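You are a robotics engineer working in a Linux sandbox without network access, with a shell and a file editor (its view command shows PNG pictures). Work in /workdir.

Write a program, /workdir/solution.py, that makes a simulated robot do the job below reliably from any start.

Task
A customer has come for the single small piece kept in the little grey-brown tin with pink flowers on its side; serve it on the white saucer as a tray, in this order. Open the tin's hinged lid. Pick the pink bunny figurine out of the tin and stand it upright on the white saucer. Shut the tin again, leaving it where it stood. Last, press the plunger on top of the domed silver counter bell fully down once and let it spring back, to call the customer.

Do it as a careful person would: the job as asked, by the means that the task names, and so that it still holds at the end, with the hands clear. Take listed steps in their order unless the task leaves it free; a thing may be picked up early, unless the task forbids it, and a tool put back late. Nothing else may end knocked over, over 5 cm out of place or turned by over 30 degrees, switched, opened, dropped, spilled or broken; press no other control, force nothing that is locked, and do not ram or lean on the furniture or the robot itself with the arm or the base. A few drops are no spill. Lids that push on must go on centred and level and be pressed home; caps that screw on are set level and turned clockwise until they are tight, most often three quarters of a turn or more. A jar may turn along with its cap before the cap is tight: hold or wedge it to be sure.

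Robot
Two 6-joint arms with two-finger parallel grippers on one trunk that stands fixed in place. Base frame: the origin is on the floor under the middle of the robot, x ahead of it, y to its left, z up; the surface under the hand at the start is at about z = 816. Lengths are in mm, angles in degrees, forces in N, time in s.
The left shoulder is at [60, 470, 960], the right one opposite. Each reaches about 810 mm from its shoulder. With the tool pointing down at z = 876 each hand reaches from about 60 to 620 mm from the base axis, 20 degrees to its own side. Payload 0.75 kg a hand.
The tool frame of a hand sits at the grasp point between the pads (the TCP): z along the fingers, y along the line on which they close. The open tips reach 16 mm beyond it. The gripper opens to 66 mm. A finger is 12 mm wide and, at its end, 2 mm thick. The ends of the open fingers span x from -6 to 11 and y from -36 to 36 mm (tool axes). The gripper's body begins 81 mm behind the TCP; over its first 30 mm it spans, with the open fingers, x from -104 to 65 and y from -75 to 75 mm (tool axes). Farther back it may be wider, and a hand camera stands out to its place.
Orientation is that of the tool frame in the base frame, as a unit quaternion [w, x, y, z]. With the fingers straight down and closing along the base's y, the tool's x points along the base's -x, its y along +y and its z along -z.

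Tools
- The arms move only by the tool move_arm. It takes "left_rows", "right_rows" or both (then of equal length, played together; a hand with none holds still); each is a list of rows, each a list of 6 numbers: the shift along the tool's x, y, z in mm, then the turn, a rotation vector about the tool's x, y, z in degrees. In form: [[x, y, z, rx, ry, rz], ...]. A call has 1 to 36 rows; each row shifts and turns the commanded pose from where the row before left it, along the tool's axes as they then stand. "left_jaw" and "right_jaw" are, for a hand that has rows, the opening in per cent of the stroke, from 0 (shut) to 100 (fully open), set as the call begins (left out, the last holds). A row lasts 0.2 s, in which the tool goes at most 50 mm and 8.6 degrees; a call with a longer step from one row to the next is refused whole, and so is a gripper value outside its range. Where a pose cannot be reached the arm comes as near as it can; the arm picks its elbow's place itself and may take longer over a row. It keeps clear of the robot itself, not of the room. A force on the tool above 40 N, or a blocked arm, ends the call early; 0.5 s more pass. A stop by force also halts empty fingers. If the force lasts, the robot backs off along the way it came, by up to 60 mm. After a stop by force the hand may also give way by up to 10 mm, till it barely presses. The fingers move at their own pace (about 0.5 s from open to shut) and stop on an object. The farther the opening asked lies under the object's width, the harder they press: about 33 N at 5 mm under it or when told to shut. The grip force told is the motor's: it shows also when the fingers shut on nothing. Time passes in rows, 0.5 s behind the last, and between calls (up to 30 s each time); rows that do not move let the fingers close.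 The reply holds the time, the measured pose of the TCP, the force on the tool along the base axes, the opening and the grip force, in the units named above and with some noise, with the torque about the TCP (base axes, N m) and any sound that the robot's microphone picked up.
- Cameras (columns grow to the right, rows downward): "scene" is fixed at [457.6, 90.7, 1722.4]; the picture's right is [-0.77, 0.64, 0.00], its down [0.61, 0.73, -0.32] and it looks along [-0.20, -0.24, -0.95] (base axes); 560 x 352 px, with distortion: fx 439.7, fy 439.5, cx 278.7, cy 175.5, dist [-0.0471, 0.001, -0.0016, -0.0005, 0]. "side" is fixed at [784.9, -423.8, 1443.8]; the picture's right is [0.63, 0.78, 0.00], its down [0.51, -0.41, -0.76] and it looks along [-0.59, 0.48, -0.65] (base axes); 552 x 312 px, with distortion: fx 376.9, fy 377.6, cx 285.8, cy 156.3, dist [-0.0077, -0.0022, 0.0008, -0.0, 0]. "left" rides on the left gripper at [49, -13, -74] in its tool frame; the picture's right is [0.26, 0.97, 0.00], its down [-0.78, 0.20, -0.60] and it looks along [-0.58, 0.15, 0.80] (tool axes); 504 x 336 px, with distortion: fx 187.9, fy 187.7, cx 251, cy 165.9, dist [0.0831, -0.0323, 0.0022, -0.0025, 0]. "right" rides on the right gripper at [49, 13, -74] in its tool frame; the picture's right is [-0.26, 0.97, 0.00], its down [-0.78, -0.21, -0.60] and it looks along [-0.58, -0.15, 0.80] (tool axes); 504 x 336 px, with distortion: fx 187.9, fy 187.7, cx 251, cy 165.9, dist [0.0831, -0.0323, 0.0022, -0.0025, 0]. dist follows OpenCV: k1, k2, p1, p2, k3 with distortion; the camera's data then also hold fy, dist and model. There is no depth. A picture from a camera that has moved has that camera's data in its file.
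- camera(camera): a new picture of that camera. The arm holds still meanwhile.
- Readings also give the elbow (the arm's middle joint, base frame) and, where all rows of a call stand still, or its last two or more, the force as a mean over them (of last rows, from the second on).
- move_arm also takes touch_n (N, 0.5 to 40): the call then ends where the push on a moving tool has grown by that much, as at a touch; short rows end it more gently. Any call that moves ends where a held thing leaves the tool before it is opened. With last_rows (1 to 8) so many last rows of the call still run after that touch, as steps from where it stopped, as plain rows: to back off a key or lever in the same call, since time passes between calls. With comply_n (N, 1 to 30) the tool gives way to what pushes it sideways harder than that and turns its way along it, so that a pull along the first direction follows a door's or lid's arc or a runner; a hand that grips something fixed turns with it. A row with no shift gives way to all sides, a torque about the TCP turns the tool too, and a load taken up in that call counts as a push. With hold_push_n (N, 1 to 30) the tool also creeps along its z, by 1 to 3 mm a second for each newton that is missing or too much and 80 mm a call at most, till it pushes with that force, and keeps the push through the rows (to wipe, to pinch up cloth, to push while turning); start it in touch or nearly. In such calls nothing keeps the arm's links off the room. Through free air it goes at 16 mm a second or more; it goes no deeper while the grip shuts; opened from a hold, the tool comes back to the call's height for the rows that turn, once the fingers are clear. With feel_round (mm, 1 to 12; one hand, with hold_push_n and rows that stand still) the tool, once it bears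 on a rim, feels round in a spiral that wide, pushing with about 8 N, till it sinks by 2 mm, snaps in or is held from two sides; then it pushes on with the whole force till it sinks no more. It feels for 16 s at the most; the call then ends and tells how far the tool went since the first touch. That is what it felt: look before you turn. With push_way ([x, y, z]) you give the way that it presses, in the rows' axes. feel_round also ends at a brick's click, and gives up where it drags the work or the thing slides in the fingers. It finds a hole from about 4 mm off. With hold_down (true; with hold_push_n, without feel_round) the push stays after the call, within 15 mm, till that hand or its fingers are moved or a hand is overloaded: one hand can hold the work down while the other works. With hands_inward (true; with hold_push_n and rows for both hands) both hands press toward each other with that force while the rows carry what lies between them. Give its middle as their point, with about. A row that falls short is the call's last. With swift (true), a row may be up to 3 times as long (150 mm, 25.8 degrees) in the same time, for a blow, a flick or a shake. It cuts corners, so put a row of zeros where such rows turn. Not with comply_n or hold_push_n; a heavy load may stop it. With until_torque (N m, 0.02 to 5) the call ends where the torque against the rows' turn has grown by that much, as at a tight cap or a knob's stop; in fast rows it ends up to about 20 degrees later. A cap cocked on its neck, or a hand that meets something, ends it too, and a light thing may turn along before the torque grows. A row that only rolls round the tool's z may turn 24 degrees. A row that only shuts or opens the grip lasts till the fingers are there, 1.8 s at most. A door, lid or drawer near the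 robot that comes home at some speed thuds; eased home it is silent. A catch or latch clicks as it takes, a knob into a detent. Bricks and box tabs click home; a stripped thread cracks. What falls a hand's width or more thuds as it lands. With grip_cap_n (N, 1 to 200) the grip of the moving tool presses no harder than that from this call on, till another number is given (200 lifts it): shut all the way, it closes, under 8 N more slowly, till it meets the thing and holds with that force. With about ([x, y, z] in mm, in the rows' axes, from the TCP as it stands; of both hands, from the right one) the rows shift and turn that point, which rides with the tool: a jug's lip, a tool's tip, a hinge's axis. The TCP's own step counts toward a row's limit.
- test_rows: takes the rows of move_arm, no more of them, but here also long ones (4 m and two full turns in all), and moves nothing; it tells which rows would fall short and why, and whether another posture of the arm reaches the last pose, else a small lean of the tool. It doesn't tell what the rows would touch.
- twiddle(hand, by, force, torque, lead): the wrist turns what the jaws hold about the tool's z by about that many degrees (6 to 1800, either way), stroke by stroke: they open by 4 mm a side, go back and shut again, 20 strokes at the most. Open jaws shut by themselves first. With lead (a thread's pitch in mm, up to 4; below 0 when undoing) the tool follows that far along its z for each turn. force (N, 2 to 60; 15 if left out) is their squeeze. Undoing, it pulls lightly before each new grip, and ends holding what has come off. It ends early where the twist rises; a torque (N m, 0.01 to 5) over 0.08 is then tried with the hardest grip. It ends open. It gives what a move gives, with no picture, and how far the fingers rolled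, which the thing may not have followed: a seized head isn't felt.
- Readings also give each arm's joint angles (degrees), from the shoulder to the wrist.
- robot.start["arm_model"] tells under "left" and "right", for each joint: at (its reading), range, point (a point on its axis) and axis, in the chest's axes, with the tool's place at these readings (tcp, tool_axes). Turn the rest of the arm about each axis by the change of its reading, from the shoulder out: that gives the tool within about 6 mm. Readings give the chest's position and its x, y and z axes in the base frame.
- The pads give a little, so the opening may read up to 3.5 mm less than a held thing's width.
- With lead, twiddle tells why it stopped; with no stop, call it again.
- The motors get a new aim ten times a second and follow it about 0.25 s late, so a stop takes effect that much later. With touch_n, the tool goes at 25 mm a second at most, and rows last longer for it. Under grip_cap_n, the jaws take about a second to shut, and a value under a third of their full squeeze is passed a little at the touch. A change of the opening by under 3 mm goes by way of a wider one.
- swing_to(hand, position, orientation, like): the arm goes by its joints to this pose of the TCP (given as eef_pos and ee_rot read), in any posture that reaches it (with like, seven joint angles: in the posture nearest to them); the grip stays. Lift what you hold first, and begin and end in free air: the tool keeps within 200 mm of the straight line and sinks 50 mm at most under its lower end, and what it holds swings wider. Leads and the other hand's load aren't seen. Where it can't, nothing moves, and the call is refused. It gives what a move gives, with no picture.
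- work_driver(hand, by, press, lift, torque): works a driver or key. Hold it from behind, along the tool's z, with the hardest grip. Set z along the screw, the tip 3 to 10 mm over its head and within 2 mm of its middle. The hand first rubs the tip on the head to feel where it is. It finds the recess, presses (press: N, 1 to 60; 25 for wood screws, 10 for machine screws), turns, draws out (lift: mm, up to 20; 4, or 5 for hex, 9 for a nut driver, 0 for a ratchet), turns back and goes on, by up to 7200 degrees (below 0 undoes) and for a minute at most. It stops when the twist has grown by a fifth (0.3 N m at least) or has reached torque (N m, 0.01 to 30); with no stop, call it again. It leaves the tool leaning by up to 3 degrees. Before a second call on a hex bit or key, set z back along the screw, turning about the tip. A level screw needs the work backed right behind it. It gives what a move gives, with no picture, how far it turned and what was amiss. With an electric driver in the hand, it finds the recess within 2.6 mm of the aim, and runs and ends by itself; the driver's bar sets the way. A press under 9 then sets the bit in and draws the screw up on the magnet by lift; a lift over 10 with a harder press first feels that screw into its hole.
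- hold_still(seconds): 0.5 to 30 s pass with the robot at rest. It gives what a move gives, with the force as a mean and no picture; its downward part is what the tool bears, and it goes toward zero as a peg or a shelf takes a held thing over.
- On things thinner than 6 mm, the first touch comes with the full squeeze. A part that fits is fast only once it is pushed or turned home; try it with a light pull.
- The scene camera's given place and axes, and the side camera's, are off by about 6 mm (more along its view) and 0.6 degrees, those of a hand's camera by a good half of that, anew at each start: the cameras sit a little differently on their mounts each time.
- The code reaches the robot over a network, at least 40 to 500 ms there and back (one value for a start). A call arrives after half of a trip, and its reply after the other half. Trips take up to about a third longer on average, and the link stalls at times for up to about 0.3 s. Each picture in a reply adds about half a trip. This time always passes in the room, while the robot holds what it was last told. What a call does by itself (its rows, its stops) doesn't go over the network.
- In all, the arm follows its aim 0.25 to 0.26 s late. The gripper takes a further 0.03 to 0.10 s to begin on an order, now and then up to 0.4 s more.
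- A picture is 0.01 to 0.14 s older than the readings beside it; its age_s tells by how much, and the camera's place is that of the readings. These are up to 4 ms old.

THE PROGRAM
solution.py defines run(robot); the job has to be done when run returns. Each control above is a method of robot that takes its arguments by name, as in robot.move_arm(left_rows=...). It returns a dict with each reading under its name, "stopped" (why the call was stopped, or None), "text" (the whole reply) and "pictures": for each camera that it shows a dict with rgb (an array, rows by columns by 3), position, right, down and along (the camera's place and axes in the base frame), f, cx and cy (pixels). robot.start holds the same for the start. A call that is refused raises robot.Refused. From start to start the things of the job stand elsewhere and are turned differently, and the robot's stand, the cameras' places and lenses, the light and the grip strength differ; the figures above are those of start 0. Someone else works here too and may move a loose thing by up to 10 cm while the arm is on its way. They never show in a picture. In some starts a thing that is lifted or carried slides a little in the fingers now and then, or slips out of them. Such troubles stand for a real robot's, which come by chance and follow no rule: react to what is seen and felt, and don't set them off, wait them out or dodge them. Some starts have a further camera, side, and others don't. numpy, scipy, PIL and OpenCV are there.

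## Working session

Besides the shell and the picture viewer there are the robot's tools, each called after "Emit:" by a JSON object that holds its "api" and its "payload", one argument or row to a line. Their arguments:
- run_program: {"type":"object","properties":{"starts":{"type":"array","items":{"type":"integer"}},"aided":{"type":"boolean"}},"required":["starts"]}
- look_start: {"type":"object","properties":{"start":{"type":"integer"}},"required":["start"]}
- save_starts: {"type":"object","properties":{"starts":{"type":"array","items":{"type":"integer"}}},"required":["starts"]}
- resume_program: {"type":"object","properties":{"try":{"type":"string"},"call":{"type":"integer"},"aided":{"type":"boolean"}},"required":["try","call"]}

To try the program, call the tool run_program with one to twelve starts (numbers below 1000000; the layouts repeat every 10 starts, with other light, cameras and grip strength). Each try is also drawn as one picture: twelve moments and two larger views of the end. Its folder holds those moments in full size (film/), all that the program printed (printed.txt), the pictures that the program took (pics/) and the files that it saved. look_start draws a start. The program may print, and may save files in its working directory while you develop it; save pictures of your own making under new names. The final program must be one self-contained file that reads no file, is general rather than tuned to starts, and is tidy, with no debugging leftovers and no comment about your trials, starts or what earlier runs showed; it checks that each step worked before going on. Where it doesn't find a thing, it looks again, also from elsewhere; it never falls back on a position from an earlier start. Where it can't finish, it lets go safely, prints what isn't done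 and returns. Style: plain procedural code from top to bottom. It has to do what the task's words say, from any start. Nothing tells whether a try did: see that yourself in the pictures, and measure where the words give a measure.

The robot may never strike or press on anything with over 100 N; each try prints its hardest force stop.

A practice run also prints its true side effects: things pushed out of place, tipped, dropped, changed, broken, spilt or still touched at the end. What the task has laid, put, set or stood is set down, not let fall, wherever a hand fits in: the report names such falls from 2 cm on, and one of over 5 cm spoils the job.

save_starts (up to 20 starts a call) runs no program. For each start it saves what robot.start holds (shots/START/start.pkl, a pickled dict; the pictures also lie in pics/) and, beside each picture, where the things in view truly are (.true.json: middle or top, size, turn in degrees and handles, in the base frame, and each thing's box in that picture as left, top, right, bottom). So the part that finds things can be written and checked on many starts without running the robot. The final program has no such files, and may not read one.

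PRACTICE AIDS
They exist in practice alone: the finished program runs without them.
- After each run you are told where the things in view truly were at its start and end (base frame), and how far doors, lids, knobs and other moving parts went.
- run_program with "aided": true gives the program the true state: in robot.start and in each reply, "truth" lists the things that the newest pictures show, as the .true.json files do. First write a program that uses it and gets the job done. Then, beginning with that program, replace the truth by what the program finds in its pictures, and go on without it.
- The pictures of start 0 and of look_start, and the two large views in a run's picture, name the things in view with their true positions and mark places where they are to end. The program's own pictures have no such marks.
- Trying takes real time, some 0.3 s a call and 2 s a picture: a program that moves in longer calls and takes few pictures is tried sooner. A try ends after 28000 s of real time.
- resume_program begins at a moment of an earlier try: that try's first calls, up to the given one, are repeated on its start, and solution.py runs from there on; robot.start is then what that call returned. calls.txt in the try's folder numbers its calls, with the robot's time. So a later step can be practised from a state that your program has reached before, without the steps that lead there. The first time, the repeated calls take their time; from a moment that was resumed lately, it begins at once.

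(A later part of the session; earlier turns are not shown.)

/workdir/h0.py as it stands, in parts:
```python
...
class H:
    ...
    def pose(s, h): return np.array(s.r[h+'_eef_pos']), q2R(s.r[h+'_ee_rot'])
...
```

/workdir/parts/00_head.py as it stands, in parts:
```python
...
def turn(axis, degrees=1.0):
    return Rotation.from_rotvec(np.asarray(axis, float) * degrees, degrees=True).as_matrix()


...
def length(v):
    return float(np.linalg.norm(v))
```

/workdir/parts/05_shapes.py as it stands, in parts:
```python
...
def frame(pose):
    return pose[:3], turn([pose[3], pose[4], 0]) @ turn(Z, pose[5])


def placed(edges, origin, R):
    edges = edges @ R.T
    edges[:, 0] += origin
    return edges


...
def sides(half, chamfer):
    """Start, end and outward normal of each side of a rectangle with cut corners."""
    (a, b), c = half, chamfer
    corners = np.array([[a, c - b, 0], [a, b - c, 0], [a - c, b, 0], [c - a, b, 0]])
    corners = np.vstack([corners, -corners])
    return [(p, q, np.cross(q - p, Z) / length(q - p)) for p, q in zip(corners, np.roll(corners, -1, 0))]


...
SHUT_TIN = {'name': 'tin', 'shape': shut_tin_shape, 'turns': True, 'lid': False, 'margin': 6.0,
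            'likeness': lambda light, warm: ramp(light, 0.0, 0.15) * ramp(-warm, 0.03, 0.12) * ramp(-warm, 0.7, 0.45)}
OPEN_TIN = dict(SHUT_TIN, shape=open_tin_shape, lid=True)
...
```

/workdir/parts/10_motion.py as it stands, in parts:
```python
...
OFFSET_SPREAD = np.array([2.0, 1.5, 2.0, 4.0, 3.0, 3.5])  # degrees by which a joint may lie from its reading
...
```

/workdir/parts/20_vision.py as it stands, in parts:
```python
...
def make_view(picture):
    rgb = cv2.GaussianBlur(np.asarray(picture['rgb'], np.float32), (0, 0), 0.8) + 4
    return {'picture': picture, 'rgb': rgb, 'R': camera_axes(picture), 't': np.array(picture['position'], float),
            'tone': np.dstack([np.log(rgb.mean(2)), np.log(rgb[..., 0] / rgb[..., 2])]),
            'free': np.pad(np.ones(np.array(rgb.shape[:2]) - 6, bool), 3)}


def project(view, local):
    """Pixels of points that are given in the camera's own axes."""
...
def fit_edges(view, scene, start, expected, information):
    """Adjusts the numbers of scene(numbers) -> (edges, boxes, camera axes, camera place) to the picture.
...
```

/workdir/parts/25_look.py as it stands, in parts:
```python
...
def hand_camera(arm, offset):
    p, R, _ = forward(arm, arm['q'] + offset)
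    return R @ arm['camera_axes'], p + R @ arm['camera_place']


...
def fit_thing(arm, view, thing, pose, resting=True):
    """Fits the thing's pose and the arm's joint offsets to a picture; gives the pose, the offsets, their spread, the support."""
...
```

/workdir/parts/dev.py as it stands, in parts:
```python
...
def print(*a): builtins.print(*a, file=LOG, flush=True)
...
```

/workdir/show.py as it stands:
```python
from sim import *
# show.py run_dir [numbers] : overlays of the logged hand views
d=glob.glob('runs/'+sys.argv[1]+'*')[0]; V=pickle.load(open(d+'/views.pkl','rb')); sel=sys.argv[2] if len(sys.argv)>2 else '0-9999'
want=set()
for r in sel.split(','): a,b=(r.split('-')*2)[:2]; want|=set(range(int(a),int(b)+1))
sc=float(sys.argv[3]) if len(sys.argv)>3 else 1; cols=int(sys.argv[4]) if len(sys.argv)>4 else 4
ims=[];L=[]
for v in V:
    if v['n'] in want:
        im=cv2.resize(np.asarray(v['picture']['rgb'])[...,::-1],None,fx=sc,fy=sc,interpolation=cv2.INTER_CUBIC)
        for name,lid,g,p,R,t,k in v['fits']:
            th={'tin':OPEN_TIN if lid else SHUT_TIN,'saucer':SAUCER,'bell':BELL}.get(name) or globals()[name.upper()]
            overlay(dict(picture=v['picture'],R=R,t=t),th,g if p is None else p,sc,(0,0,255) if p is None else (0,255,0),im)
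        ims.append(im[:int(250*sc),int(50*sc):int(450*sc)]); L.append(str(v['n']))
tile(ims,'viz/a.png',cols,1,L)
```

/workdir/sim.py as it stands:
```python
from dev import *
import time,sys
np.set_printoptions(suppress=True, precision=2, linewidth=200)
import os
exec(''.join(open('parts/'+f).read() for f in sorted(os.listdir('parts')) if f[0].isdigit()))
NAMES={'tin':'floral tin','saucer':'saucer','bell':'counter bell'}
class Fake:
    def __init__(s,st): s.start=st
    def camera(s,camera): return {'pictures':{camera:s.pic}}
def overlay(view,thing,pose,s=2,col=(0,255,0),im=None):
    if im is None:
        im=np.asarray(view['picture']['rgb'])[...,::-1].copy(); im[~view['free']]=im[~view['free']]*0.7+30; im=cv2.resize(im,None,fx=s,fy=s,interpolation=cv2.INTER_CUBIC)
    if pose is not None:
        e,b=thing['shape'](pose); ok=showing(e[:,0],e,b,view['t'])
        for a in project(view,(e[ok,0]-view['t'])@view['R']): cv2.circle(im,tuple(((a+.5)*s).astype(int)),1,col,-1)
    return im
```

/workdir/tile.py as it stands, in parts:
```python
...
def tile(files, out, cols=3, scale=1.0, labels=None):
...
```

Emit:
{"api": "run_program", "payload": {
  "starts": [1,3,5,6,7],
  "aided": true
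}}

```text
start 1: the program ran to its end; ended at 189 s after 109 calls; force stops 0; side effects: none; picture: runs/011_start1/film.png
truly, at the start (base frame, mm): floral tin lid middle [470.0, 50.0, 884.0], turned to -0.0 degrees (shut 0.0, open 100.0); saucer middle [409.0, -228.0, 826.0], turned -4.0 degrees; bell plunger middle [430.0, 220.0, 873.0], slid to -0.0 (shut 0.0, open 6.0); counter bell middle [430.0, 220.0, 839.0], turned -90.0 degrees; floral tin middle [469.0, 50.0, 846.0], turned -90.0 degrees; rubber price stamp middle [590.0, -90.0, 855.0], turned -90.0 degrees; tag drawer middle [447.0, 142.0, 706.0], slid to 0.0 (shut 0.0, open 340.0); piggy bank middle [668.0, 204.0, 874.0], turned -70.0 degrees; pad of price tickets middle [605.0, -200.0, 821.0], turned -90.0 degrees; dip dish middle [630.0, 30.0, 831.0], turned -90.0 degrees; ink pad middle [594.0, -345.0, 823.0], turned -90.0 degrees; coin middle [735.0, 80.0, 817.0], turned -90.0 degrees
truly, at the end (base frame, mm): floral tin lid middle [452.0, 52.0, 884.0], turned to -0.0 degrees (shut 0.0, open 100.0); pink bunny figurine middle [343.0, -12.0, 843.0], turned -92.0 degrees; saucer middle [409.0, -228.0, 826.0], turned -4.0 degrees; bell plunger middle [429.0, 220.0, 873.0], slid to -0.0 (shut 0.0, open 6.0); counter bell middle [429.0, 220.0, 839.0], turned -90.0 degrees; cloth drawer middle [447.0, -462.0, 706.0], slid to 0.0 (shut 0.0, open 340.0); sponge middle [610.0, -470.0, 832.0]; ink pad middle [594.0, -345.0, 823.0], turned -90.0 degrees
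truly, parts that move: floral tin lid turns from 0 (shut) to 100 (open) degrees: -0 at the start, -0 to 95.4 on the way, -0 at the end; bell plunger slides from 0 (shut) to 6 (open) mm: -0 at the start, -0 to 6 on the way, -0 at the end; tag drawer slides from 0 (shut) to 340 (open) mm: 0 at the start, 0 to 0 on the way, 0 at the end; cloth drawer slides from 0 (shut) to 340 (open) mm: 0 at the start, 0 to 0 on the way, 0 at the end

start 3: the program ran to its end; ended at 222 s after 106 calls; force stops 0; side effects: none; picture: runs/011_start3/film.png
truly, at the start (base frame, mm): floral tin lid middle [420.0, 0.0, 884.0], turned to -0.0 degrees (shut 0.0, open 100.0); saucer middle [367.0, -286.0, 826.0], turned 123.0 degrees; bell plunger middle [380.0, 170.0, 873.0], slid to -0.0 (shut 0.0, open 6.0); floral tin middle [419.0, 0.0, 846.0], turned -90.0 degrees; rubber price stamp middle [540.0, -140.0, 855.0], turned -90.0 degrees; counter bell middle [380.0, 170.0, 839.0], turned -90.0 degrees; pad of price tickets middle [555.0, -250.0, 821.0], turned -90.0 degrees; dip dish middle [580.0, -20.0, 831.0], turned -90.0 degrees; ink pad middle [544.0, -395.0, 823.0], turned -90.0 degrees; tag drawer middle [397.0, 92.0, 706.0], slid to 0.0 (shut 0.0, open 340.0); ball of wrapping paper middle [680.0, -134.0, 830.0]; piggy bank middle [618.0, 154.0, 874.0], turned -70.0 degrees; coin middle [672.0, -35.0, 817.0], turned 50.0 degrees; ink pad lid middle [616.0, -395.0, 819.0], turned to 180.0 degrees (shut 0.0, open 180.0)
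truly, at the end (base frame, mm): floral tin lid middle [404.0, -1.0, 884.0], turned to -0.0 degrees (shut 0.0, open 100.0); pink bunny figurine middle [360.0, -285.0, 850.0], turned -91.0 degrees; saucer middle [367.0, -286.0, 826.0], turned 123.0 degrees; bell plunger middle [379.0, 170.0, 873.0], slid to -0.0 (shut 0.0, open 6.0); sponge middle [560.0, -520.0, 832.0]; ink pad middle [544.0, -395.0, 823.0], turned -90.0 degrees; cloth drawer middle [397.0, -512.0, 706.0], slid to 0.0 (shut 0.0, open 340.0); counter bell middle [379.0, 170.0, 839.0], turned -90.0 degrees; ink pad lid middle [616.0, -395.0, 819.0], turned to 180.0 degrees (shut 0.0, open 180.0); pad of price tickets middle [555.0, -250.0, 821.0], turned -90.0 degrees
truly, parts that move: floral tin lid turns from 0 (shut) to 100 (open) degrees: -0 at the start, -0 to 96.4 on the way, -0 at the end; bell plunger slides from 0 (shut) to 6 (open) mm: -0 at the start, -0 to 6 on the way, -0 at the end; tag drawer slides from 0 (shut) to 340 (open) mm: 0 at the start, 0 to 0 on the way, 0 at the end; ink pad lid turns from 0 (shut) to 180 (open) degrees: 180 at the start, 180 to 180 on the way, 180 at the end; cloth drawer slides from 0 (shut) to 340 (open) mm: 0 at the start, 0 to 0 on the way, 0 at the end; cash box catch turns from 0 (shut) to 90 (open) degrees: 0 at the start, 0 to 0 on the way, 0 at the end; cash box lid turns from 0 (shut) to 100 (open) degrees: -0 at the start, -0 to -0 on the way, -0 at the end; kitchen scale tare button slides from 0 (shut) to 2 (open) mm: -0 at the start, -0 to -0 on the way, -0 at the end

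start 5: the program ran to its end; ended at 154 s after 77 calls; force stops 0; side effects: none; picture: runs/011_start5/film.png
truly, at the start (base frame, mm): floral tin lid middle [470.0, 0.0, 884.0], turned to -0.0 degrees (shut 0.0, open 100.0); saucer middle [418.0, -221.0, 826.0], turned 168.0 degrees; bell plunger middle [430.0, 170.0, 873.0], slid to -0.0 (shut 0.0, open 6.0); floral tin middle [469.0, 0.0, 846.0], turned -90.0 degrees; counter bell middle [430.0, 170.0, 839.0], turned -90.0 degrees; rubber price stamp middle [590.0, -140.0, 855.0], turned -90.0 degrees; pad of price tickets middle [605.0, -250.0, 821.0], turned -90.0 degrees; dip dish middle [630.0, -20.0, 831.0], turned -90.0 degrees; piggy bank middle [668.0, 154.0, 874.0], turned -70.0 degrees; tag drawer middle [447.0, 92.0, 706.0], slid to 0.0 (shut 0.0, open 340.0); ink pad middle [594.0, -395.0, 823.0], turned -90.0 degrees; ball of wrapping paper middle [730.0, -134.0, 830.0]
truly, at the end (base frame, mm): floral tin lid middle [494.0, 1.0, 894.0], turned to 100.0 degrees (shut 0.0, open 100.0); pink bunny figurine middle [410.0, -219.0, 850.0], turned -92.0 degrees; saucer middle [418.0, -221.0, 826.0], turned 168.0 degrees; bell plunger middle [430.0, 170.0, 873.0], slid to -0.0 (shut 0.0, open 6.0); floral tin middle [463.0, 1.0, 846.0], turned -90.0 degrees; dip dish middle [630.0, -20.0, 831.0], turned -90.0 degrees; rubber price stamp middle [590.0, -140.0, 855.0], turned -90.0 degrees; counter bell middle [430.0, 170.0, 839.0], turned -90.0 degrees; piggy bank middle [668.0, 154.0, 874.0], turned -70.0 degrees; coin middle [722.0, -35.0, 817.0], turned 50.0 degrees; coin middle [735.0, 30.0, 817.0], turned -90.0 degrees; coin middle [750.0, -5.0, 817.0], turned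 -20.0 degrees; tag drawer middle [447.0, 92.0, 706.0], slid to 0.0 (shut 0.0, open 340.0); ball of wrapping paper middle [730.0, -134.0, 830.0]; pad of price tickets middle [605.0, -250.0, 821.0], turned -90.0 degrees; cloth drawer middle [447.0, -512.0, 706.0], slid to 0.0 (shut 0.0, open 340.0)
truly, parts that move: floral tin lid turns from 0 (shut) to 100 (open) degrees: -0 at the start, -0 to 100 on the way, 100 at the end; bell plunger slides from 0 (shut) to 6 (open) mm: -0 at the start, -0 to -0 on the way, -0 at the end; tag drawer slides from 0 (shut) to 340 (open) mm: 0 at the start, 0 to 0 on the way, 0 at the end; cloth drawer slides from 0 (shut) to 340 (open) mm: 0 at the start, 0 to 0 on the way, 0 at the end; ink pad lid turns from 0 (shut) to 180 (open) degrees: 180 at the start, 180 to 180 on the way, 180 at the end; kitchen scale tare button slides from 0 (shut) to 2 (open) mm: -0 at the start, -0 to -0 on the way, -0 at the end
TROUBLE the tin is not to be seen

start 6: the program ran to its end; ended at 114 s after 50 calls; force stops 0; side effects: none; picture: runs/011_start6/film.png
truly, at the start (base frame, mm): floral tin lid middle [420.0, 50.0, 884.0], turned to -0.0 degrees (shut 0.0, open 100.0); saucer middle [388.0, -282.0, 826.0], turned 58.0 degrees; bell plunger middle [380.0, 220.0, 873.0], slid to -0.0 (shut 0.0, open 6.0); counter bell middle [380.0, 220.0, 839.0], turned -90.0 degrees; floral tin middle [419.0, 50.0, 846.0], turned -90.0 degrees; piggy bank middle [618.0, 204.0, 874.0], turned -70.0 degrees; rubber price stamp middle [540.0, -90.0, 855.0], turned -90.0 degrees; tag drawer middle [397.0, 142.0, 706.0], slid to 0.0 (shut 0.0, open 340.0); dip dish middle [580.0, 30.0, 831.0], turned -90.0 degrees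; pad of price tickets middle [555.0, -200.0, 821.0], turned -90.0 degrees; coin middle [685.0, 80.0, 817.0], turned -90.0 degrees; ink pad middle [544.0, -345.0, 823.0], turned -90.0 degrees; coin middle [672.0, 15.0, 817.0], turned 50.0 degrees
truly, at the end (base frame, mm): floral tin lid middle [444.0, 43.0, 895.0], turned to 94.6 degrees (shut 0.0, open 100.0); pink bunny figurine middle [416.0, 53.0, 847.0], turned -104.0 degrees; saucer middle [388.0, -282.0, 826.0], turned 58.0 degrees; bell plunger middle [380.0, 220.0, 873.0], slid to -0.0 (shut 0.0, open 6.0); floral tin middle [415.0, 47.0, 846.0], turned -98.0 degrees; dip dish middle [580.0, 30.0, 831.0], turned -90.0 degrees; counter bell middle [380.0, 220.0, 839.0], turned -90.0 degrees; rubber price stamp middle [540.0, -90.0, 855.0], turned -90.0 degrees; tag drawer middle [397.0, 142.0, 706.0], slid to 0.0 (shut 0.0, open 340.0); piggy bank middle [618.0, 204.0, 874.0], turned -70.0 degrees; coin middle [672.0, 15.0, 817.0], turned 50.0 degrees; coin middle [685.0, 80.0, 817.0], turned -90.0 degrees; pad of price tickets middle [555.0, -200.0, 821.0], turned -90.0 degrees; coin middle [700.0, 45.0, 817.0], turned -20.0 degrees; ball of wrapping paper middle [680.0, -84.0, 830.0]; ink pad middle [544.0, -345.0, 823.0], turned -90.0 degrees
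truly, parts that move: floral tin lid turns from 0 (shut) to 100 (open) degrees: -0 at the start, -0 to 94.6 on the way, 94.6 at the end; bell plunger slides from 0 (shut) to 6 (open) mm: -0 at the start, -0 to -0 on the way, -0 at the end; tag drawer slides from 0 (shut) to 340 (open) mm: 0 at the start, 0 to 0 on the way, 0 at the end; cloth drawer slides from 0 (shut) to 340 (open) mm: 0 at the start, 0 to 0 on the way, 0 at the end; cash box lid turns from 0 (shut) to 100 (open) degrees: -0 at the start, -0 to -0 on the way, -0 at the end; ink pad lid turns from 0 (shut) to 180 (open) degrees: 180 at the start, 180 to 180 on the way, 180 at the end
TROUBLE the right arm was stopped: stopped in row 10 (right hand): the held thing left the tool; the commanded pose is now the measured one

start 7: the program ran to its end; ended at 81 s after 32 calls; force stops 0; side effects: none; picture: runs/011_start7/film.png
truly, at the start (base frame, mm): floral tin lid middle [520.0, 50.0, 884.0], turned to -0.0 degrees (shut 0.0, open 100.0); saucer middle [424.0, -185.0, 826.0], turned -2.0 degrees; bell plunger middle [480.0, 220.0, 873.0], slid to -0.0 (shut 0.0, open 6.0); floral tin middle [519.0, 50.0, 846.0], turned -90.0 degrees; counter bell middle [480.0, 220.0, 839.0], turned -90.0 degrees; rubber price stamp middle [640.0, -90.0, 855.0], turned -90.0 degrees; pad of price tickets middle [655.0, -200.0, 821.0], turned -90.0 degrees; dip dish middle [680.0, 30.0, 831.0], turned -90.0 degrees; ink pad middle [644.0, -345.0, 823.0], turned -90.0 degrees; tag drawer middle [497.0, 142.0, 706.0], slid to 0.0 (shut 0.0, open 340.0)
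truly, at the end (base frame, mm): floral tin lid middle [531.0, 49.0, 895.0], turned to 39.4 degrees (shut 0.0, open 100.0); pink bunny figurine middle [521.0, 49.0, 847.0], turned -91.0 degrees; saucer middle [424.0, -185.0, 826.0], turned -2.0 degrees; bell plunger middle [480.0, 220.0, 873.0], slid to -0.0 (shut 0.0, open 6.0); floral tin middle [521.0, 49.0, 846.0], turned -90.0 degrees; counter bell middle [480.0, 220.0, 839.0], turned -90.0 degrees; dip dish middle [680.0, 30.0, 831.0], turned -90.0 degrees; rubber price stamp middle [640.0, -90.0, 855.0], turned -90.0 degrees; tag drawer middle [497.0, 142.0, 706.0], slid to 0.0 (shut 0.0, open 340.0); piggy bank middle [719.0, 204.0, 874.0], turned -70.0 degrees; coin middle [772.0, 15.0, 817.0], turned 50.0 degrees; coin middle [785.0, 80.0, 817.0], turned -90.0 degrees; pad of price tickets middle [655.0, -200.0, 821.0], turned -90.0 degrees; coin middle [800.0, 45.0, 817.0], turned -20.0 degrees; ball of wrapping paper middle [780.0, -84.0, 830.0]; cloth drawer middle [497.0, -462.0, 706.0], slid to 0.0 (shut 0.0, open 340.0)
truly, parts that move: floral tin lid turns from 0 (shut) to 100 (open) degrees: -0 at the start, -0 to 39.4 on the way, 39.4 at the end; bell plunger slides from 0 (shut) to 6 (open) mm: -0 at the start, -0 to -0 on the way, -0 at the end; tag drawer slides from 0 (shut) to 340 (open) mm: 0 at the start, 0 to 0 on the way, 0 at the end; cloth drawer slides from 0 (shut) to 340 (open) mm: 0 at the start, 0 to 0 on the way, 0 at the end
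TROUBLE the tin is not to be seen
```

```bash
cd /workdir && cat > lg.sh <<'EOF'
#!/bin/bash
# lg.sh run start from to [all] : compact log between call numbers
python3 - "$@" <<'PY'
import sys,re,glob
run,s,a,b=sys.argv[1:5]; full=len(sys.argv)>5
n=0; last={}
for l in open(glob.glob(f'/workdir/runs/{run}*_start{s}')[0]+'/log.txt'):
    m=re.match(r'(\d+) ',l)
    if m: n=int(m.group(1))
    if not int(a)<=n<=int(b): continue
    if l.startswith('      miss') and not full: continue
    if ' PIC ' in l and ' lid ' in l:
        head,rest=l.split(' lid ',1); t=('lid '+rest).split(); d=dict(zip(t[0::2],t[1::2])); d['plunger']=t[-1]
        l=head+' '+' '.join(f'{k} {v}' for k,v in d.items() if last.get(k)!=v and v!='None'); last=d
    print(re.sub(' +',' ',l.rstrip()).replace('. ',' ').replace('[ ','[')[:170])
PY
EOF
chmod +x lg.sh; ./lg.sh 011 6 25 60; echo; ./lg.sh 011 7 1 60 | grep -v ' l t'; echo;  ./lg.sh 011 5 50 80 | grep -v ' r t'
```

```text
25 l t64 7 [364.8 38.9 923.7] F [2 -6 6.] gap 48.0 0.0
26 PIC left lid 43.4 tin 423,49,846/-91.0/0 bunny 423,49,847/-92.0/0 saucer 388,-282,826 bell 380,220,839 plunger -0.0
 seen tin [420.4 47.9 815.7 0 -0.1 -1.8 45.8] support 0.96 offset [-0.7 -0.9 0.9 1.9 -0.2 -3.6]
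27 l t67 8 [393.5 42.5 909.7] F [-10 14 1.] gap 45.7 0.1
28 l t73 25 [433.9 39.9 917.8] F [-10 17 1.] gap 45.7 0.1
29 l t75 6 [405.9 40.8 930.8] F [10 -19 -4.] gap 45.7 0.0
30 l t76 6 [403.7 42.2 965.7] F [0 3 -9.] gap 45.7 0.0
31 l t79 11 [389.5 44 977.1] F [-13 20 -6.] gap 65.6 0.0
32 PIC left lid 92.8 bunny 424,49,847/-92.0/0
 seen tin [420.9 47.2 816.2 -0 -0.3 -1.5 95.5] support 0.93 offset [-0.7 -0.7 0.8 2 0.1 -3.6]
== serve_bunny
grasp right [0.5 0.1 -0.9]
33 l t86 24 [270.5 484.1 1055.2] F [-3 -1 -9.] gap 65.6 0.1
34 r t92 28 [382.2 39.2 962.8] F [-14 -30 -9.] gap 66.0 0.1
35 PIC right
 seen tin [421.4 45.6 815.9 0.1 -0.1 -1.5 96.2] support 0.89 offset [-0.6 -0 -0.3 1.7 1.9 -1.7]
36 r t95 8 [420 50.7 919.6] F [3 7 7.] gap 51.8 0.0
37 PIC right
 seen tin [420.5 46.5 816.1 0 -0.1 -1.7 100.3] support 0.88 offset [-0.6 -0 -0.3 1.8 2 -1.5]
38 r t98 7 [417.1 51.6 897.4] F [5 8 6.] gap 51.8 0.1
39 r t99 3 [419.4 49.1 897.7] F [-3 -5 -8.] gap 51.8 0.2
40 r t100 3 [418.5 53.8 902.4] F [-0 -1 -6.] gap 51.8 0.0
41 r t102 3 [418.4 50.3 901.5] F [14 25 -2.] gap 51.8 0.0
42 PIC right
 seen tin [419.8 46.3 816.1 -0 -0.2 -1.8 93.6] support 0.90 offset [-0.6 -0.1 -0.2 2 2.1 -1.5]
43 r t105 10 [419.5 52 879.6] F [5 9 7.] gap 51.8 0.0
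44 r t106 3 [417.2 50.7 872.8] F [-14 -25 -0.] gap 51.8 0.0
45 PIC right lid 93.4 tin 417,49,849/-91.0/10 bunny 417,49,850/-92.0/10
46 r t108 4 [416.4 52 872.5] F [-11 -24 -0.] gap 32.9 19.2
47 PIC right lid 94.6 tin 415,47,846/-98.0/0 bunny 415,49,848/-100.0/2
48 r t111 8 [415.6 51.1 886.4] F [-1 -4 -9.] gap 32.9 19.6
49 PIC right bunny 414,49,862/-99.0/2
50 r t114 19 [417 51 912.7] F [-5 -9 -1.] gap 0.0 25.6 stopped in row 10 (right hand): the held thing left the tool; the commanded pose is now the measured one ['stopped 
TROUBLE the right arm was stopped: stopped in row 10 (right hand): the held thing left the tool; the commanded pose is now the measured one

2 r t10 21 [267.5 -481.7 1056.2] F [7 0 1.] gap 65.9 0.1
3 PIC scene lid -0.0 saucer 424,-185,826 bell 480,220,839 plunger -0.0
== open_tin
5 PIC left tin 519,50,846/-90.0/0
 seen tin [516.7 48.7 815.9 -0 -0 0.5 0 ] support 1.00 offset [0 -0.2 -0.2 0.1 0.5 -0.9]
7 PIC left
 seen tin [516.8 46.4 816 0 0 -1 0 ] support 1.00 offset [-0.1 -0.2 -0.2 0.3 0.4 -1.3]
9 PIC left
 seen tin [518.7 46.2 816.4 -0 0 -0.4 0 ] support 0.95 offset [-0 -0.1 -0.2 0.3 0.2 -1.8]
11 PIC left
 seen tin [519 46.5 816.1 -0.1 0 -0.2 0 ] support 0.88 offset [-0 -0.2 -0.1 0.3 0.1 -1.9]
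17 PIC left lid 12.9 tin 520,51,846/-90.0/0 bunny 520,51,847/-90.0/0
19 PIC left lid 32.1 tin 521,50,846/-90.0/0 bunny 521,50,847/-90.0/0
24 PIC left
 seen tin [508.7 52 816.4 0 -0.6 -1.4 2.2] support 0.88 offset [-0.3 -1 1.8 1.2 -0.6 -2.8]
26 PIC left
 seen tin [501.8 55.9 816.5 0.1 -0 -2.2 -4.7] support 0.96 offset [-0.3 -1.1 2.2 1.3 -1 -2.9]
32 PIC left lid 39.4 tin 521,49,846/-90.0/0 bunny 521,49,847/-91.0/0
 seen tin [510.9 47.7 815.8 -0 -0 -1.2 61.4] support 0.61 offset [-0.3 -1.3 2.4 1.4 -1.1 -2.9]
TROUBLE the tin is not to be seen

50 PIC right lid 100.0 tin 467,1,848/-90.0/4 bunny 468,1,849/-92.0/4 saucer 418,-221,826 bell 430,170,839 plunger -0.0
52 PIC right tin 465,1,846/-90.0/0 bunny 465,1,847/-91.0/0
54 PIC right tin 464,1,846/-90.0/0 bunny 463,0,863/-91.0/1
56 PIC right tin 463,1,846/-90.0/0 bunny 464,1,912/-92.0/0
58 PIC right bunny 421,-217,913/-91.0/1
 seen saucer [414.4 -224 816.1 -0 0.1 -0.1 0 ] support 0.89 offset [1.9 0 -0.1 -4.9 0.2 -1.3]
60 PIC right bunny 408,-220,868/-92.0/0
felt True
68 PIC right bunny 409,-219,850/-92.0/0
71 PIC right bunny 410,-219,850/-92.0/0
== shut_tin
74 l t151 27 [436.5 2.6 957.8] F [-18 28 -8.] gap 66.2 0.1
75 PIC left
 seen tin [455.1 0 816.8 -0 -0.2 -1.3 128 ] support 0.86 offset [0.1 0.2 -0.3 -0.8 1.4 -0.2]
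76 l t154 8 [510.4 -3.7 961.4] F [-10 12 -1.] gap 0.1 21.4
77 PIC left
 seen tin [465.7 3.9 816.4 0 -0 -0.2 86.4] support 0.61 offset [0.2 0.3 -0.4 -0.9 1.7 0.8]
TROUBLE the tin is not to be seen
```

```bash
cd /workdir && python3 - <<'EOF'
s=open('show.py').read()
s=s.replace("d=glob.glob('runs/'+sys.argv[1]+'*')[0]","d=glob.glob('runs/'+sys.argv[1].replace(':','*_start')+('' if ':' in sys.argv[1] else '*'))[0]")
s=s.replace("tile(ims,'viz/a.png'","tile(ims,os.environ.get('OUT','viz/a.png')")
open('show.py','w').write(s)
EOF
OUT=viz/a1.png python3 show.py 011:7 20-32 1 4; OUT=viz/a2.png python3 show.py 011:5 68-77 1 4;  OUT=viz/a3.png python3 show.py 011:6 36-50 1 4; python3 -c "
import cv2,numpy as np
ims=[cv2.imread(f'viz/a{i}.png') for i in (1,2,3)]
cv2.imwrite('viz/a.png',np.vstack(ims))"
```

```text
(no output)
```

View /workdir/viz/a.png

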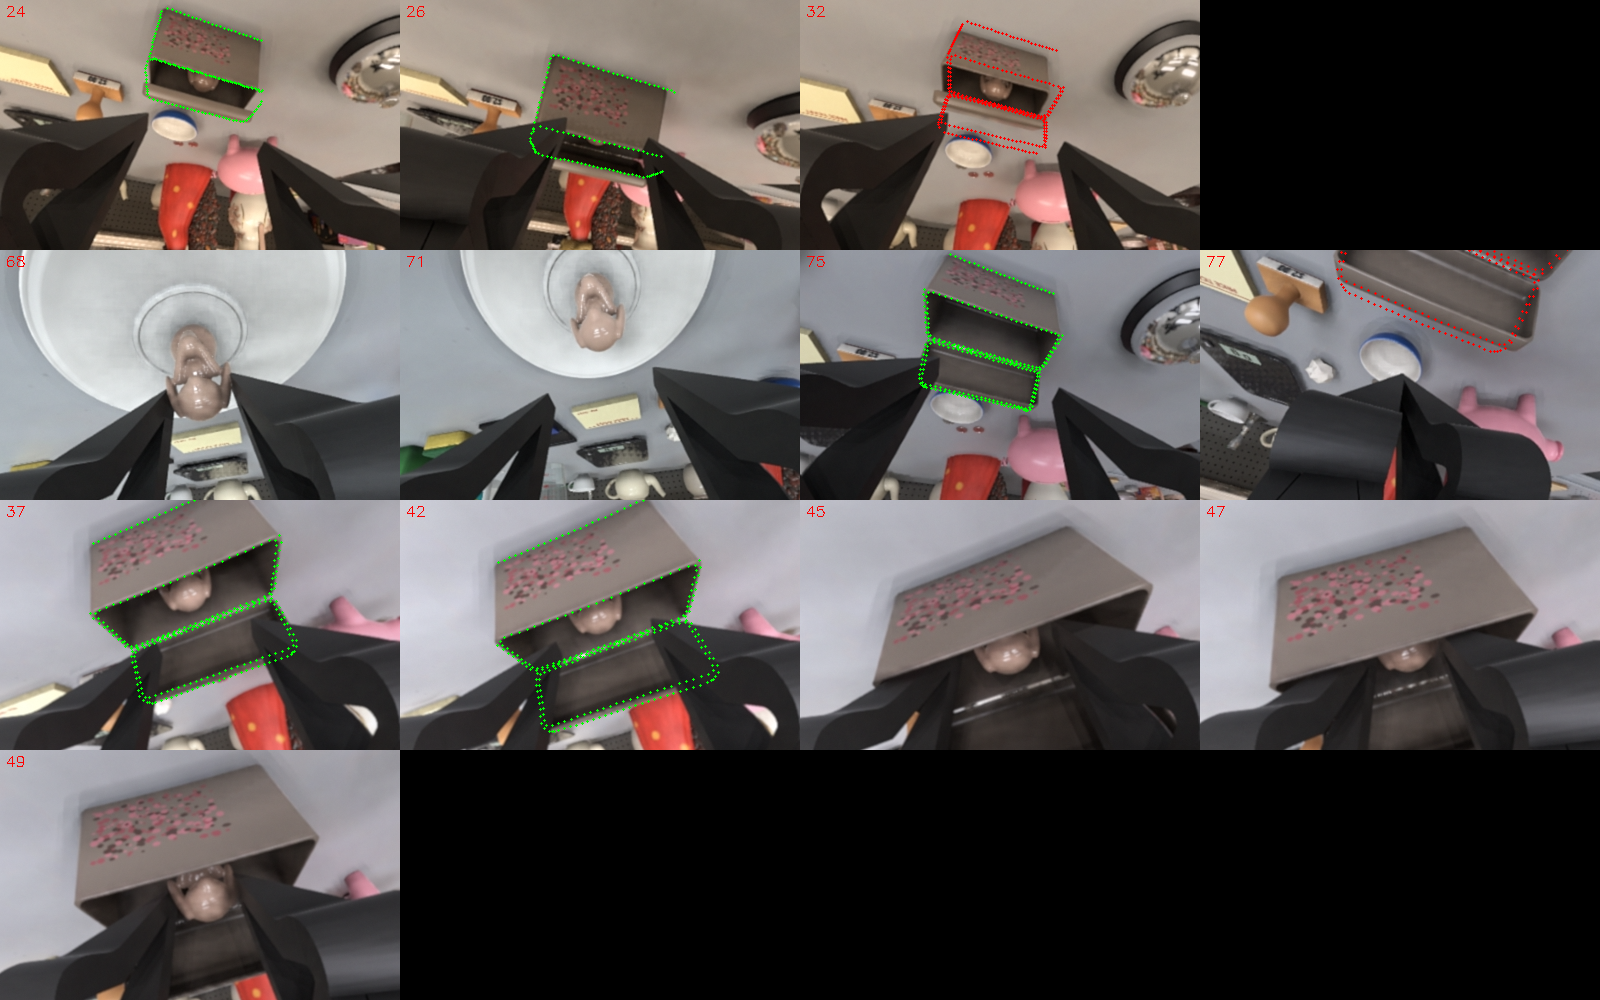

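```bash
cd /workdir && cat > z6.py <<'EOF'
from sim import *
def views(r,s): return {v['n']:v for v in pickle.load(open(glob.glob(f'runs/{r}*_start{s}')[0]+'/views.pkl','rb'))}
if __name__=='__main__':
    ims=[];L=[]
    for r,s,n in (('011',5,75),('011',5,77),('011',7,24),('011',7,26),('011',6,37),('011',7,19)):
        v=views(r,s)[n]; a=v['arm']; R,t=hand_camera(a,a['offset']); c=np.array(v['truth']['floral tin']['centre'])+[5,0,15]
        px=project(v,(c-t)@R); h=int(75*188/length(c-t)); px[1]=max(px[1],h*.8)
        im=np.asarray(v['picture']['rgb'])[...,::-1]
        im=cv2.getRectSubPix(im,(2*h,int(1.6*h)),tuple(map(float,px)))
        im=(255*(im/255.)**0.7).astype(np.uint8)
        ims.append(cv2.resize(im,(530,424),interpolation=cv2.INTER_CUBIC)); L.append(str(n))
    tile(ims,'viz/a.png',3,1,L)
EOF
python3 z6.py
```

```text
(no output)
```

View /workdir/viz/a.png

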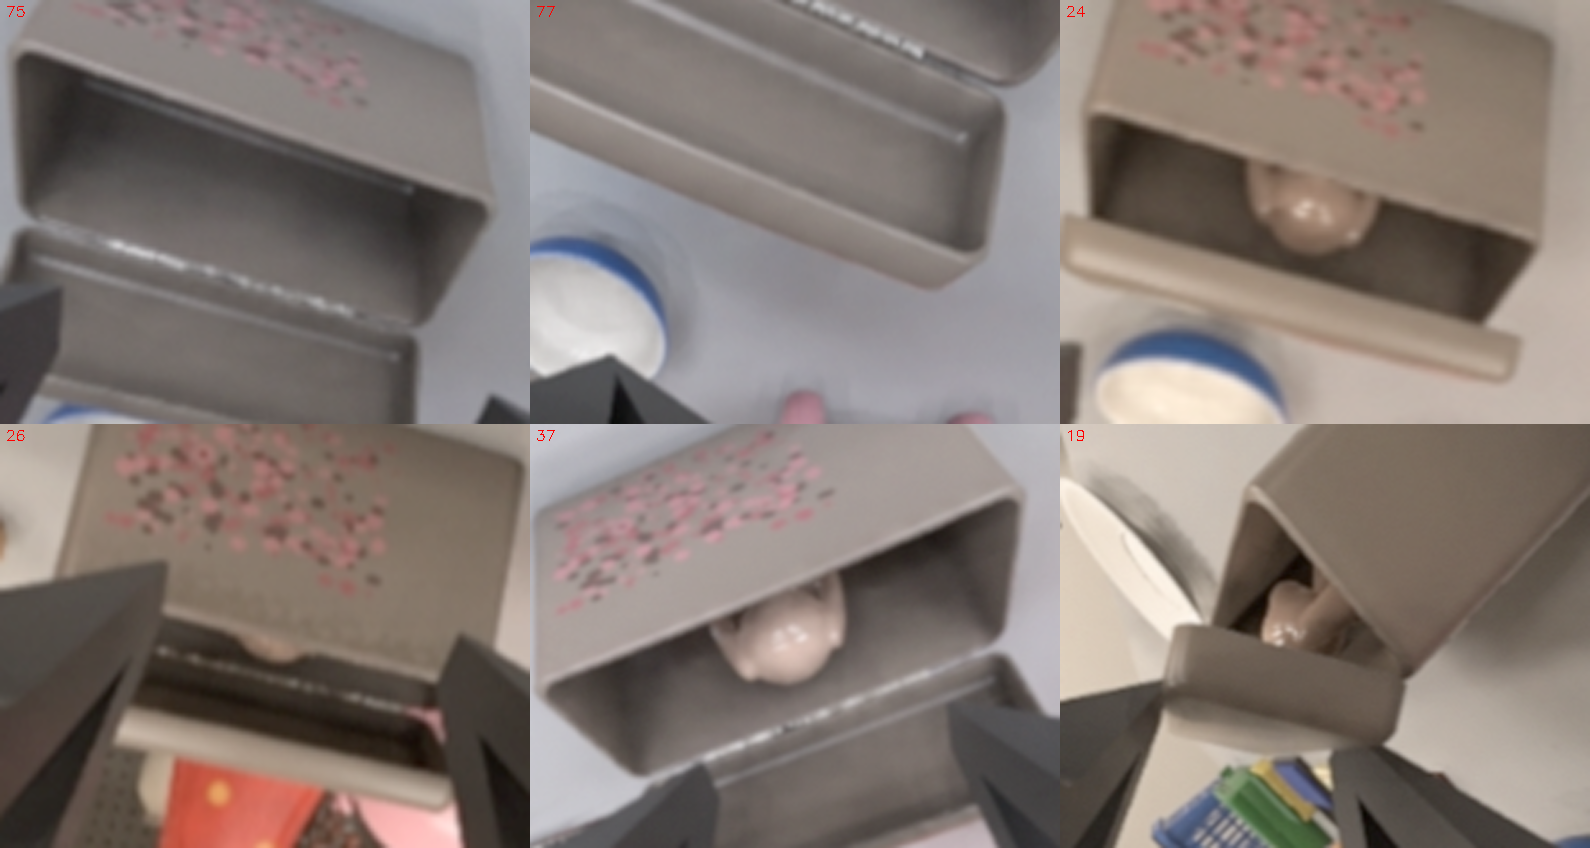

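```bash
cd /workdir && cat > shapefit.py <<'EOF'
from z6 import *
def st(a,b,lighter,faces=(Z,-Z),n=None):
    step=(b-a)/n
    return [[a+step*(i+.5),step,lighter,*faces] for i in range(n)]
N=[24,1,8,1,24,1,8,1]
def case2(half,low,high,skip_low=False,skip_back=None):
    e=[];w=sides(half,3.2)
    for k,((a,b,out),(_,_,before)) in enumerate(zip(w,w[-1:]+w)):
        if not (skip_back=='low' and out[0]>.5): e+=st(a+low*Z,b+low*Z,out-Z,(out,-Z),N[k])
        if not (skip_back=='high' and out[0]>.5): e+=st(a+high*Z,b+high*Z,out+Z,(out,Z),N[k])
        e+=st(a+low*Z,a+high*Z,out+before,(out,before),14 if low<30 else 3)
    return e
names='bx by foot rim wall lx ly llow ltop hx hz lwall'.split()
S0=np.array([19.9,52.4,0,60,2,19.9,52.4,60,70.7,20,60,1.0])
def build(S):
    bx,by,foot,rim,wall,lx,ly,llow,ltop,hx,hz,lwall=S
    body=case2((bx,by),foot,rim,skip_back='high')+st(np.array([wall-bx,-46,rim]),np.array([wall-bx,46,rim]),-X,n=23)
    lid=case2((lx,ly),llow,ltop,skip_back='low')+st(np.array([lwall-lx,-46,llow]),np.array([lwall-lx,46,llow]),-X+.3*Z,n=23)
    return np.array(body),np.array(lid)
B0,L0=build(S0); DB=np.array([build(S0+u)[0]-B0 for u in np.eye(len(S0))]); DL=np.array([build(S0+u)[1]-L0 for u in np.eye(len(S0))])
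def shape(pose,S):
    B=B0+np.tensordot(S-S0,DB,1); Ld=L0+np.tensordot(S-S0,DL,1)
    o,R=frame(pose); H=np.array([S[9],0,S[10]]); sw=R@turn(Y,pose[6]); lid=(o+R@H-sw@H,sw)
    return np.vstack([placed(B,o,R),placed(Ld,*lid)]),[(o,R,0,S[3]),(*lid,S[7]+.5,S[8])]
def tpose(v):
    t=v['truth']['floral tin']; return np.array([*t['centre'][:2],816,0,0,t['yaw']+90,v['truth']['floral tin lid']['now']])
def mk(v):
    w=make_view(v['picture']); w['free']=v['free']; return w
if __name__=='__main__':
  S=S0.copy(); k=len(S); OFF={}
  for it in range(2):
    I=np.eye(k)/1.5**2
    for r,s in (('010',0),('011',1),('011',3),('011',5),('011',6),('011',7)):
        V=views(r,s)
        for name in ('left','right'):
            vs=[v for v in V.values() if v['arm']['name']==name and any(f[0]=='tin' for f in v['fits']) and v['truth']['floral tin']['tilt']==0]
            if not vs: continue
            off=OFF.get((r,s,name),np.zeros(6)); J=np.zeros((k+6,k+6)); J[:k,:k]=I; J[k:,k:]=np.diag(1/OFFSET_SPREAD**2)
            for v in vs:
                a=v['arm']; w=mk(v); tp=tpose(v); shut=tp[6]<3
                if not any(off):
                    g=[f for f in v['fits']][0][3]; _,off,_,_=fit_thing(dict(a,offset=off),w,SHUT_TIN if shut else OPEN_TIN,tp if g is None else np.r_[g[:6],tp[6]])
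                    off=off.copy(); start_pose=tp if g is None else np.r_[g[:6],tp[6]]
                else: start_pose=tp
                info=np.zeros((k+13,k+13)); info[:k+6,:k+6]=J; info[k+6:,k+6:]=np.diag(1/np.array([.5,.5,.2,.1,.1,.5,.2])**2)
                def scene(n):
                    e,b=shape(n[k+6:],n[:k])
                    if shut: e=e[np.abs(((e[:,0]-[0,0,816])[:,2])-60)>.8]
                    return (e,b,*hand_camera(a,n[k:k+6]))
                if shut:
                    keep=np.abs(shape(np.r_[tp[:2],816,0,0,0,0],S0)[0][:,0,2]-876)>.1
                    scene=lambda n:(shape(n[k+6:],n[:k])[0][keep],[],*hand_camera(a,n[k:k+6]))
                n,tot,sup=fit_edges(w,scene,np.r_[S,off,start_pose],np.r_[S,off,tp],info)
                if sup>.75:
                    S,off=n[:k],n[k:k+6]; C=np.linalg.inv(tot)[:k+6,:k+6]; C[k:,k:]+=.1**2*np.eye(6); J=np.linalg.inv(C)
                if it: print(r,s,name[0],v['n'],'lid %.0f sup %.2f'%(tp[6],sup),(n[k+6:]-tp).round(1))
            OFF[r,s,name]=off; I=np.linalg.inv(np.linalg.inv(J)[:k,:k])
    print(dict(zip(names,S.round(2).tolist()))); print(np.sqrt(np.diag(np.linalg.inv(I))))
  print(OFF); pickle.dump(OFF,open('off.pkl','wb'))
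EOF
time python3 shapefit.py
```

```text
{'bx': 19.53, 'by': 51.97, 'foot': 0.95, 'rim': 60.06, 'wall': 1.68, 'lx': 19.63, 'ly': 52.28, 'llow': 60.82, 'ltop': 71.29, 'hx': 20.4, 'hz': 59.32, 'lwall': 0.48}
[0.08 0.1  0.57 0.53 0.09 0.05 0.09 0.52 0.52 0.08 0.56 0.06]
010 0 r 5 lid -0 sup 1.00 [-0. -0. -0.  0. -0.  0. -0.]
010 0 r 7 lid -0 sup 0.91 [ 0.   0.   0.  -0.   0.  -0.1 -0. ]
010 0 r 9 lid -0 sup 0.86 [ 0.1  0.3 -0.  -0.   0.  -0.1  0. ]
010 0 r 11 lid -0 sup 0.89 [-0.1 -0.1  0.   0.   0.  -0.   0. ]
010 0 r 23 lid 44 sup 0.98 [ 0.  -0.   0.  -0.  -0.   0.3  0. ]
010 0 r 25 lid 44 sup 0.94 [-0.2 -0.1  0.  -0.   0.   0.2 -0. ]
010 0 r 31 lid 98 sup 0.99 [ 0.2  0.  -0.  -0.  -0.   0.1 -0. ]
010 0 r 33 lid 98 sup 0.99 [ 0.1  0.  -0.   0.   0.   0.1 -0. ]
010 0 r 35 lid 98 sup 1.00 [-0.4 -0.3  0.   0.  -0.1  0.1  0. ]
010 0 r 39 lid 98 sup 1.00 [-0.3 -0.2  0.   0.  -0.1 -0.  -0. ]
010 0 r 64 lid 98 sup 0.99 [ 0.2  0.1 -0.  -0.   0.   0.4 -0. ]
010 0 r 66 lid 98 sup 0.97 [ 0.  -0.   0.  -0.   0.   0.3  0. ]
010 0 r 81 lid -0 sup 0.97 [ 0.1  0.2 -0.  -0.  -0.   0.1 -0. ]
011 1 l 5 lid -0 sup 1.00 [ 0.  -0.   0.   0.   0.   0.1  0. ]
011 1 l 7 lid -0 sup 1.00 [ 0.2  0.1 -0.  -0.   0.   0.   0. ]
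011 1 l 9 lid -0 sup 0.98 [ 0.1 -0.1  0.  -0.   0.   0.   0. ]
011 1 l 11 lid -0 sup 1.00 [ 0.1  0.1  0.  -0.   0.   0.1  0. ]
011 1 l 22 lid 38 sup 0.93 [-0.2  0.   0.   0.   0.  -0.   0.1]
011 1 l 24 lid 38 sup 0.91 [-0.1  0.   0.   0.   0.  -0.1 -0. ]
011 1 l 31 lid 94 sup 1.00 [ 0.1 -0.1 -0.   0.   0.   0.1 -0. ]
011 1 l 33 lid 94 sup 1.00 [ 0.  -0.  -0.  -0.   0.   0.1 -0. ]
011 1 l 35 lid 94 sup 0.99 [-0.2  0.1  0.   0.  -0.   0.1  0. ]
011 1 l 39 lid 94 sup 1.00 [-0.3  0.2  0.  -0.  -0.   0.1 -0. ]
011 1 l 70 lid 95 sup 1.00 [ 0.3 -0.2 -0.   0.   0.  -0.4 -0.1]
011 1 l 72 lid 95 sup 0.98 [ 0.1  0.  -0.   0.   0.  -0.4  0. ]
011 1 l 88 lid -0 sup 1.00 [-0.   0.  -0.  -0.  -0.   0.2 -0. ]
011 3 l 5 lid -0 sup 1.00 [ 0. -0.  0.  0.  0.  0.  0.]
011 3 l 7 lid -0 sup 1.00 [ 0.1 -0.   0.   0.   0.   0.3 -0. ]
011 3 l 9 lid -0 sup 0.98 [ 0.  -0.   0.  -0.   0.   0.2  0. ]
011 3 l 11 lid -0 sup 1.00 [-0.  -0.   0.  -0.   0.   0.1  0. ]
011 3 l 24 lid 41 sup 0.99 [-0.2  0.   0.   0.   0.  -0.   0.1]
011 3 l 26 lid 41 sup 0.88 [-0.2  0.   0.   0.   0.   0.  -0. ]
011 3 l 32 lid 95 sup 1.00 [ 0.1  0.1 -0.  -0.  -0.   0.2 -0. ]
011 3 l 72 lid 96 sup 1.00 [ 0.2 -0.2 -0.   0.  -0.  -0.3 -0. ]
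011 3 l 74 lid 96 sup 0.98 [-0.1  0.  -0.   0.  -0.  -0.2  0. ]
011 3 l 90 lid -0 sup 0.99 [ 0.1 -0.1  0.  -0.  -0.   0.1 -0. ]
011 3 r 35 lid 95 sup 0.99 [-0. -0. -0.  0. -0.  0.  0.]
011 3 r 37 lid 95 sup 1.00 [-0.   0.2 -0.  -0.  -0.   0.1 -0. ]
011 3 r 44 lid 95 sup 0.99 [-0.   0.1  0.   0.  -0.   0.1 -0. ]
011 5 l 5 lid -0 sup 1.00 [-0.  0. -0. -0. -0. -0.  0.]
011 5 l 75 lid 100 sup 1.00 [ 0.   0.   0.  -0.  -0.  -0.1 -0. ]
011 5 l 77 lid 100 sup 1.00 [-0.2  0.4  0.  -0.  -0.   0.2  0. ]
011 5 r 8 lid -0 sup 0.95 [-0. -0. -0.  0. -0. -0.  0.]
011 5 r 10 lid -0 sup 0.86 [-0.  -0.1  0.   0.   0.  -0.   0. ]
011 5 r 12 lid -0 sup 0.79 [-0.1 -0.2  0.   0.   0.  -0.1  0. ]
011 5 r 28 lid 36 sup 0.90 [-0.2 -0.3 -0.   0.  -0.  -0.7  0. ]
011 5 r 30 lid 36 sup 0.92 [ 0.1 -0.1  0.   0.   0.  -0.4 -0. ]
011 5 r 37 lid 100 sup 0.99 [-0.3 -0.2 -0.   0.  -0.  -0.  -0. ]
011 5 r 39 lid 100 sup 0.99 [-0.1 -0.1  0.   0.   0.  -0.   0. ]
011 5 r 41 lid 100 sup 1.00 [-0.2 -0.2  0.   0.  -0.  -0.  -0. ]
011 5 r 48 lid 100 sup 0.99 [-0.3 -0.2 -0.   0.  -0.1 -0.1  0. ]
011 6 l 5 lid -0 sup 1.00 [-0. -0. -0.  0. -0.  0.  0.]
011 6 l 7 lid -0 sup 1.00 [ 0.1  0.1  0.   0.   0.  -0.2 -0. ]
011 6 l 9 lid -0 sup 1.00 [ 0.2 -0.1 -0.  -0.   0.  -0.2  0. ]
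011 6 l 11 lid -0 sup 1.00 [ 0.1  0.1  0.  -0.   0.  -0.   0. ]
011 6 l 24 lid 43 sup 1.00 [-0.1 -0.2  0.   0.  -0.  -0.   0. ]
011 6 l 26 lid 43 sup 0.92 [-0.1  0.   0.   0.   0.  -0.   0. ]
011 6 l 32 lid 93 sup 1.00 [-0.   0.1 -0.  -0.   0.  -0.1 -0. ]
011 6 r 35 lid 93 sup 1.00 [-0. -0. -0.  0. -0.  0. -0.]
011 6 r 37 lid 93 sup 0.99 [-0.   0.1  0.  -0.  -0.   0.  -0. ]
011 6 r 42 lid 93 sup 0.92 [-0.1 -0.   0.  -0.  -0.   0.   0. ]
011 7 l 5 lid -0 sup 1.00 [-0.  0. -0. -0. -0. -0.  0.]
011 7 l 7 lid -0 sup 1.00 [ 0.1  0.1 -0.   0.   0.  -0.4 -0. ]
011 7 l 9 lid -0 sup 0.95 [ 0.1 -0.1  0.   0.   0.  -0.1  0. ]
011 7 l 11 lid -0 sup 0.87 [ 0.1 -0.  -0.  -0.   0.  -0.  -0. ]
011 7 l 24 lid 32 sup 0.91 [-0.2 -0.   0.   0.  -0.   0.1 -0. ]
011 7 l 26 lid 32 sup 0.82 [-0.  0.  0.  0.  0. -0. -0.]
011 7 l 32 lid 39 sup 0.91 [-0.1  0.1 -0.  -0.   0.   0.1 -0. ]
{'bx': 19.52, 'by': 51.98, 'foot': 1.28, 'rim': 60.37, 'wall': 1.66, 'lx': 19.63, 'ly': 52.23, 'llow': 61.12, 'ltop': 71.59, 'hx': 20.4, 'hz': 59.48, 'lwall': 0.45}
[0.08 0.1  0.57 0.53 0.09 0.05 0.09 0.52 0.52 0.08 0.56 0.06]
{('010', 0, 'right'): array([-0.33, -0.75,  0.88,  0.99, -1.02, -0.16]), ('011', 1, 'left'): array([-0.52, -0.58,  0.32,  1.75, -0.6 ,  0.84]), ('011', 3, 'left'): array([ 0.63, -0.17, -0.  , -1.59, -0.55, -0.08]), ('011', 3, 'right'): array([ 1.07,  0.18,  0.14, -1.54, -1.57,  1.08]), ('011', 5, 'left'): array([-0.13,  1.35, -2.58, -1.35,  2.16,  0.53]), ('011', 5, 'right'): array([ 1.83,  0.57, -1.02, -5.18, -0.14, -1.33]), ('011', 6, 'left'): array([-0.82, -0.34,  0.07,  1.61,  0.7 , -3.15]), ('011', 6, 'right'): array([-0.73,  0.33, -0.79,  1.8 ,  1.44, -2.43]), ('011', 7, 'left'): array([-0.32, -0.13, -0.22,  0.13,  0.26, -1.64])}
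real	0m31.330s
user	0m31.296s
sys	0m0.204s
```

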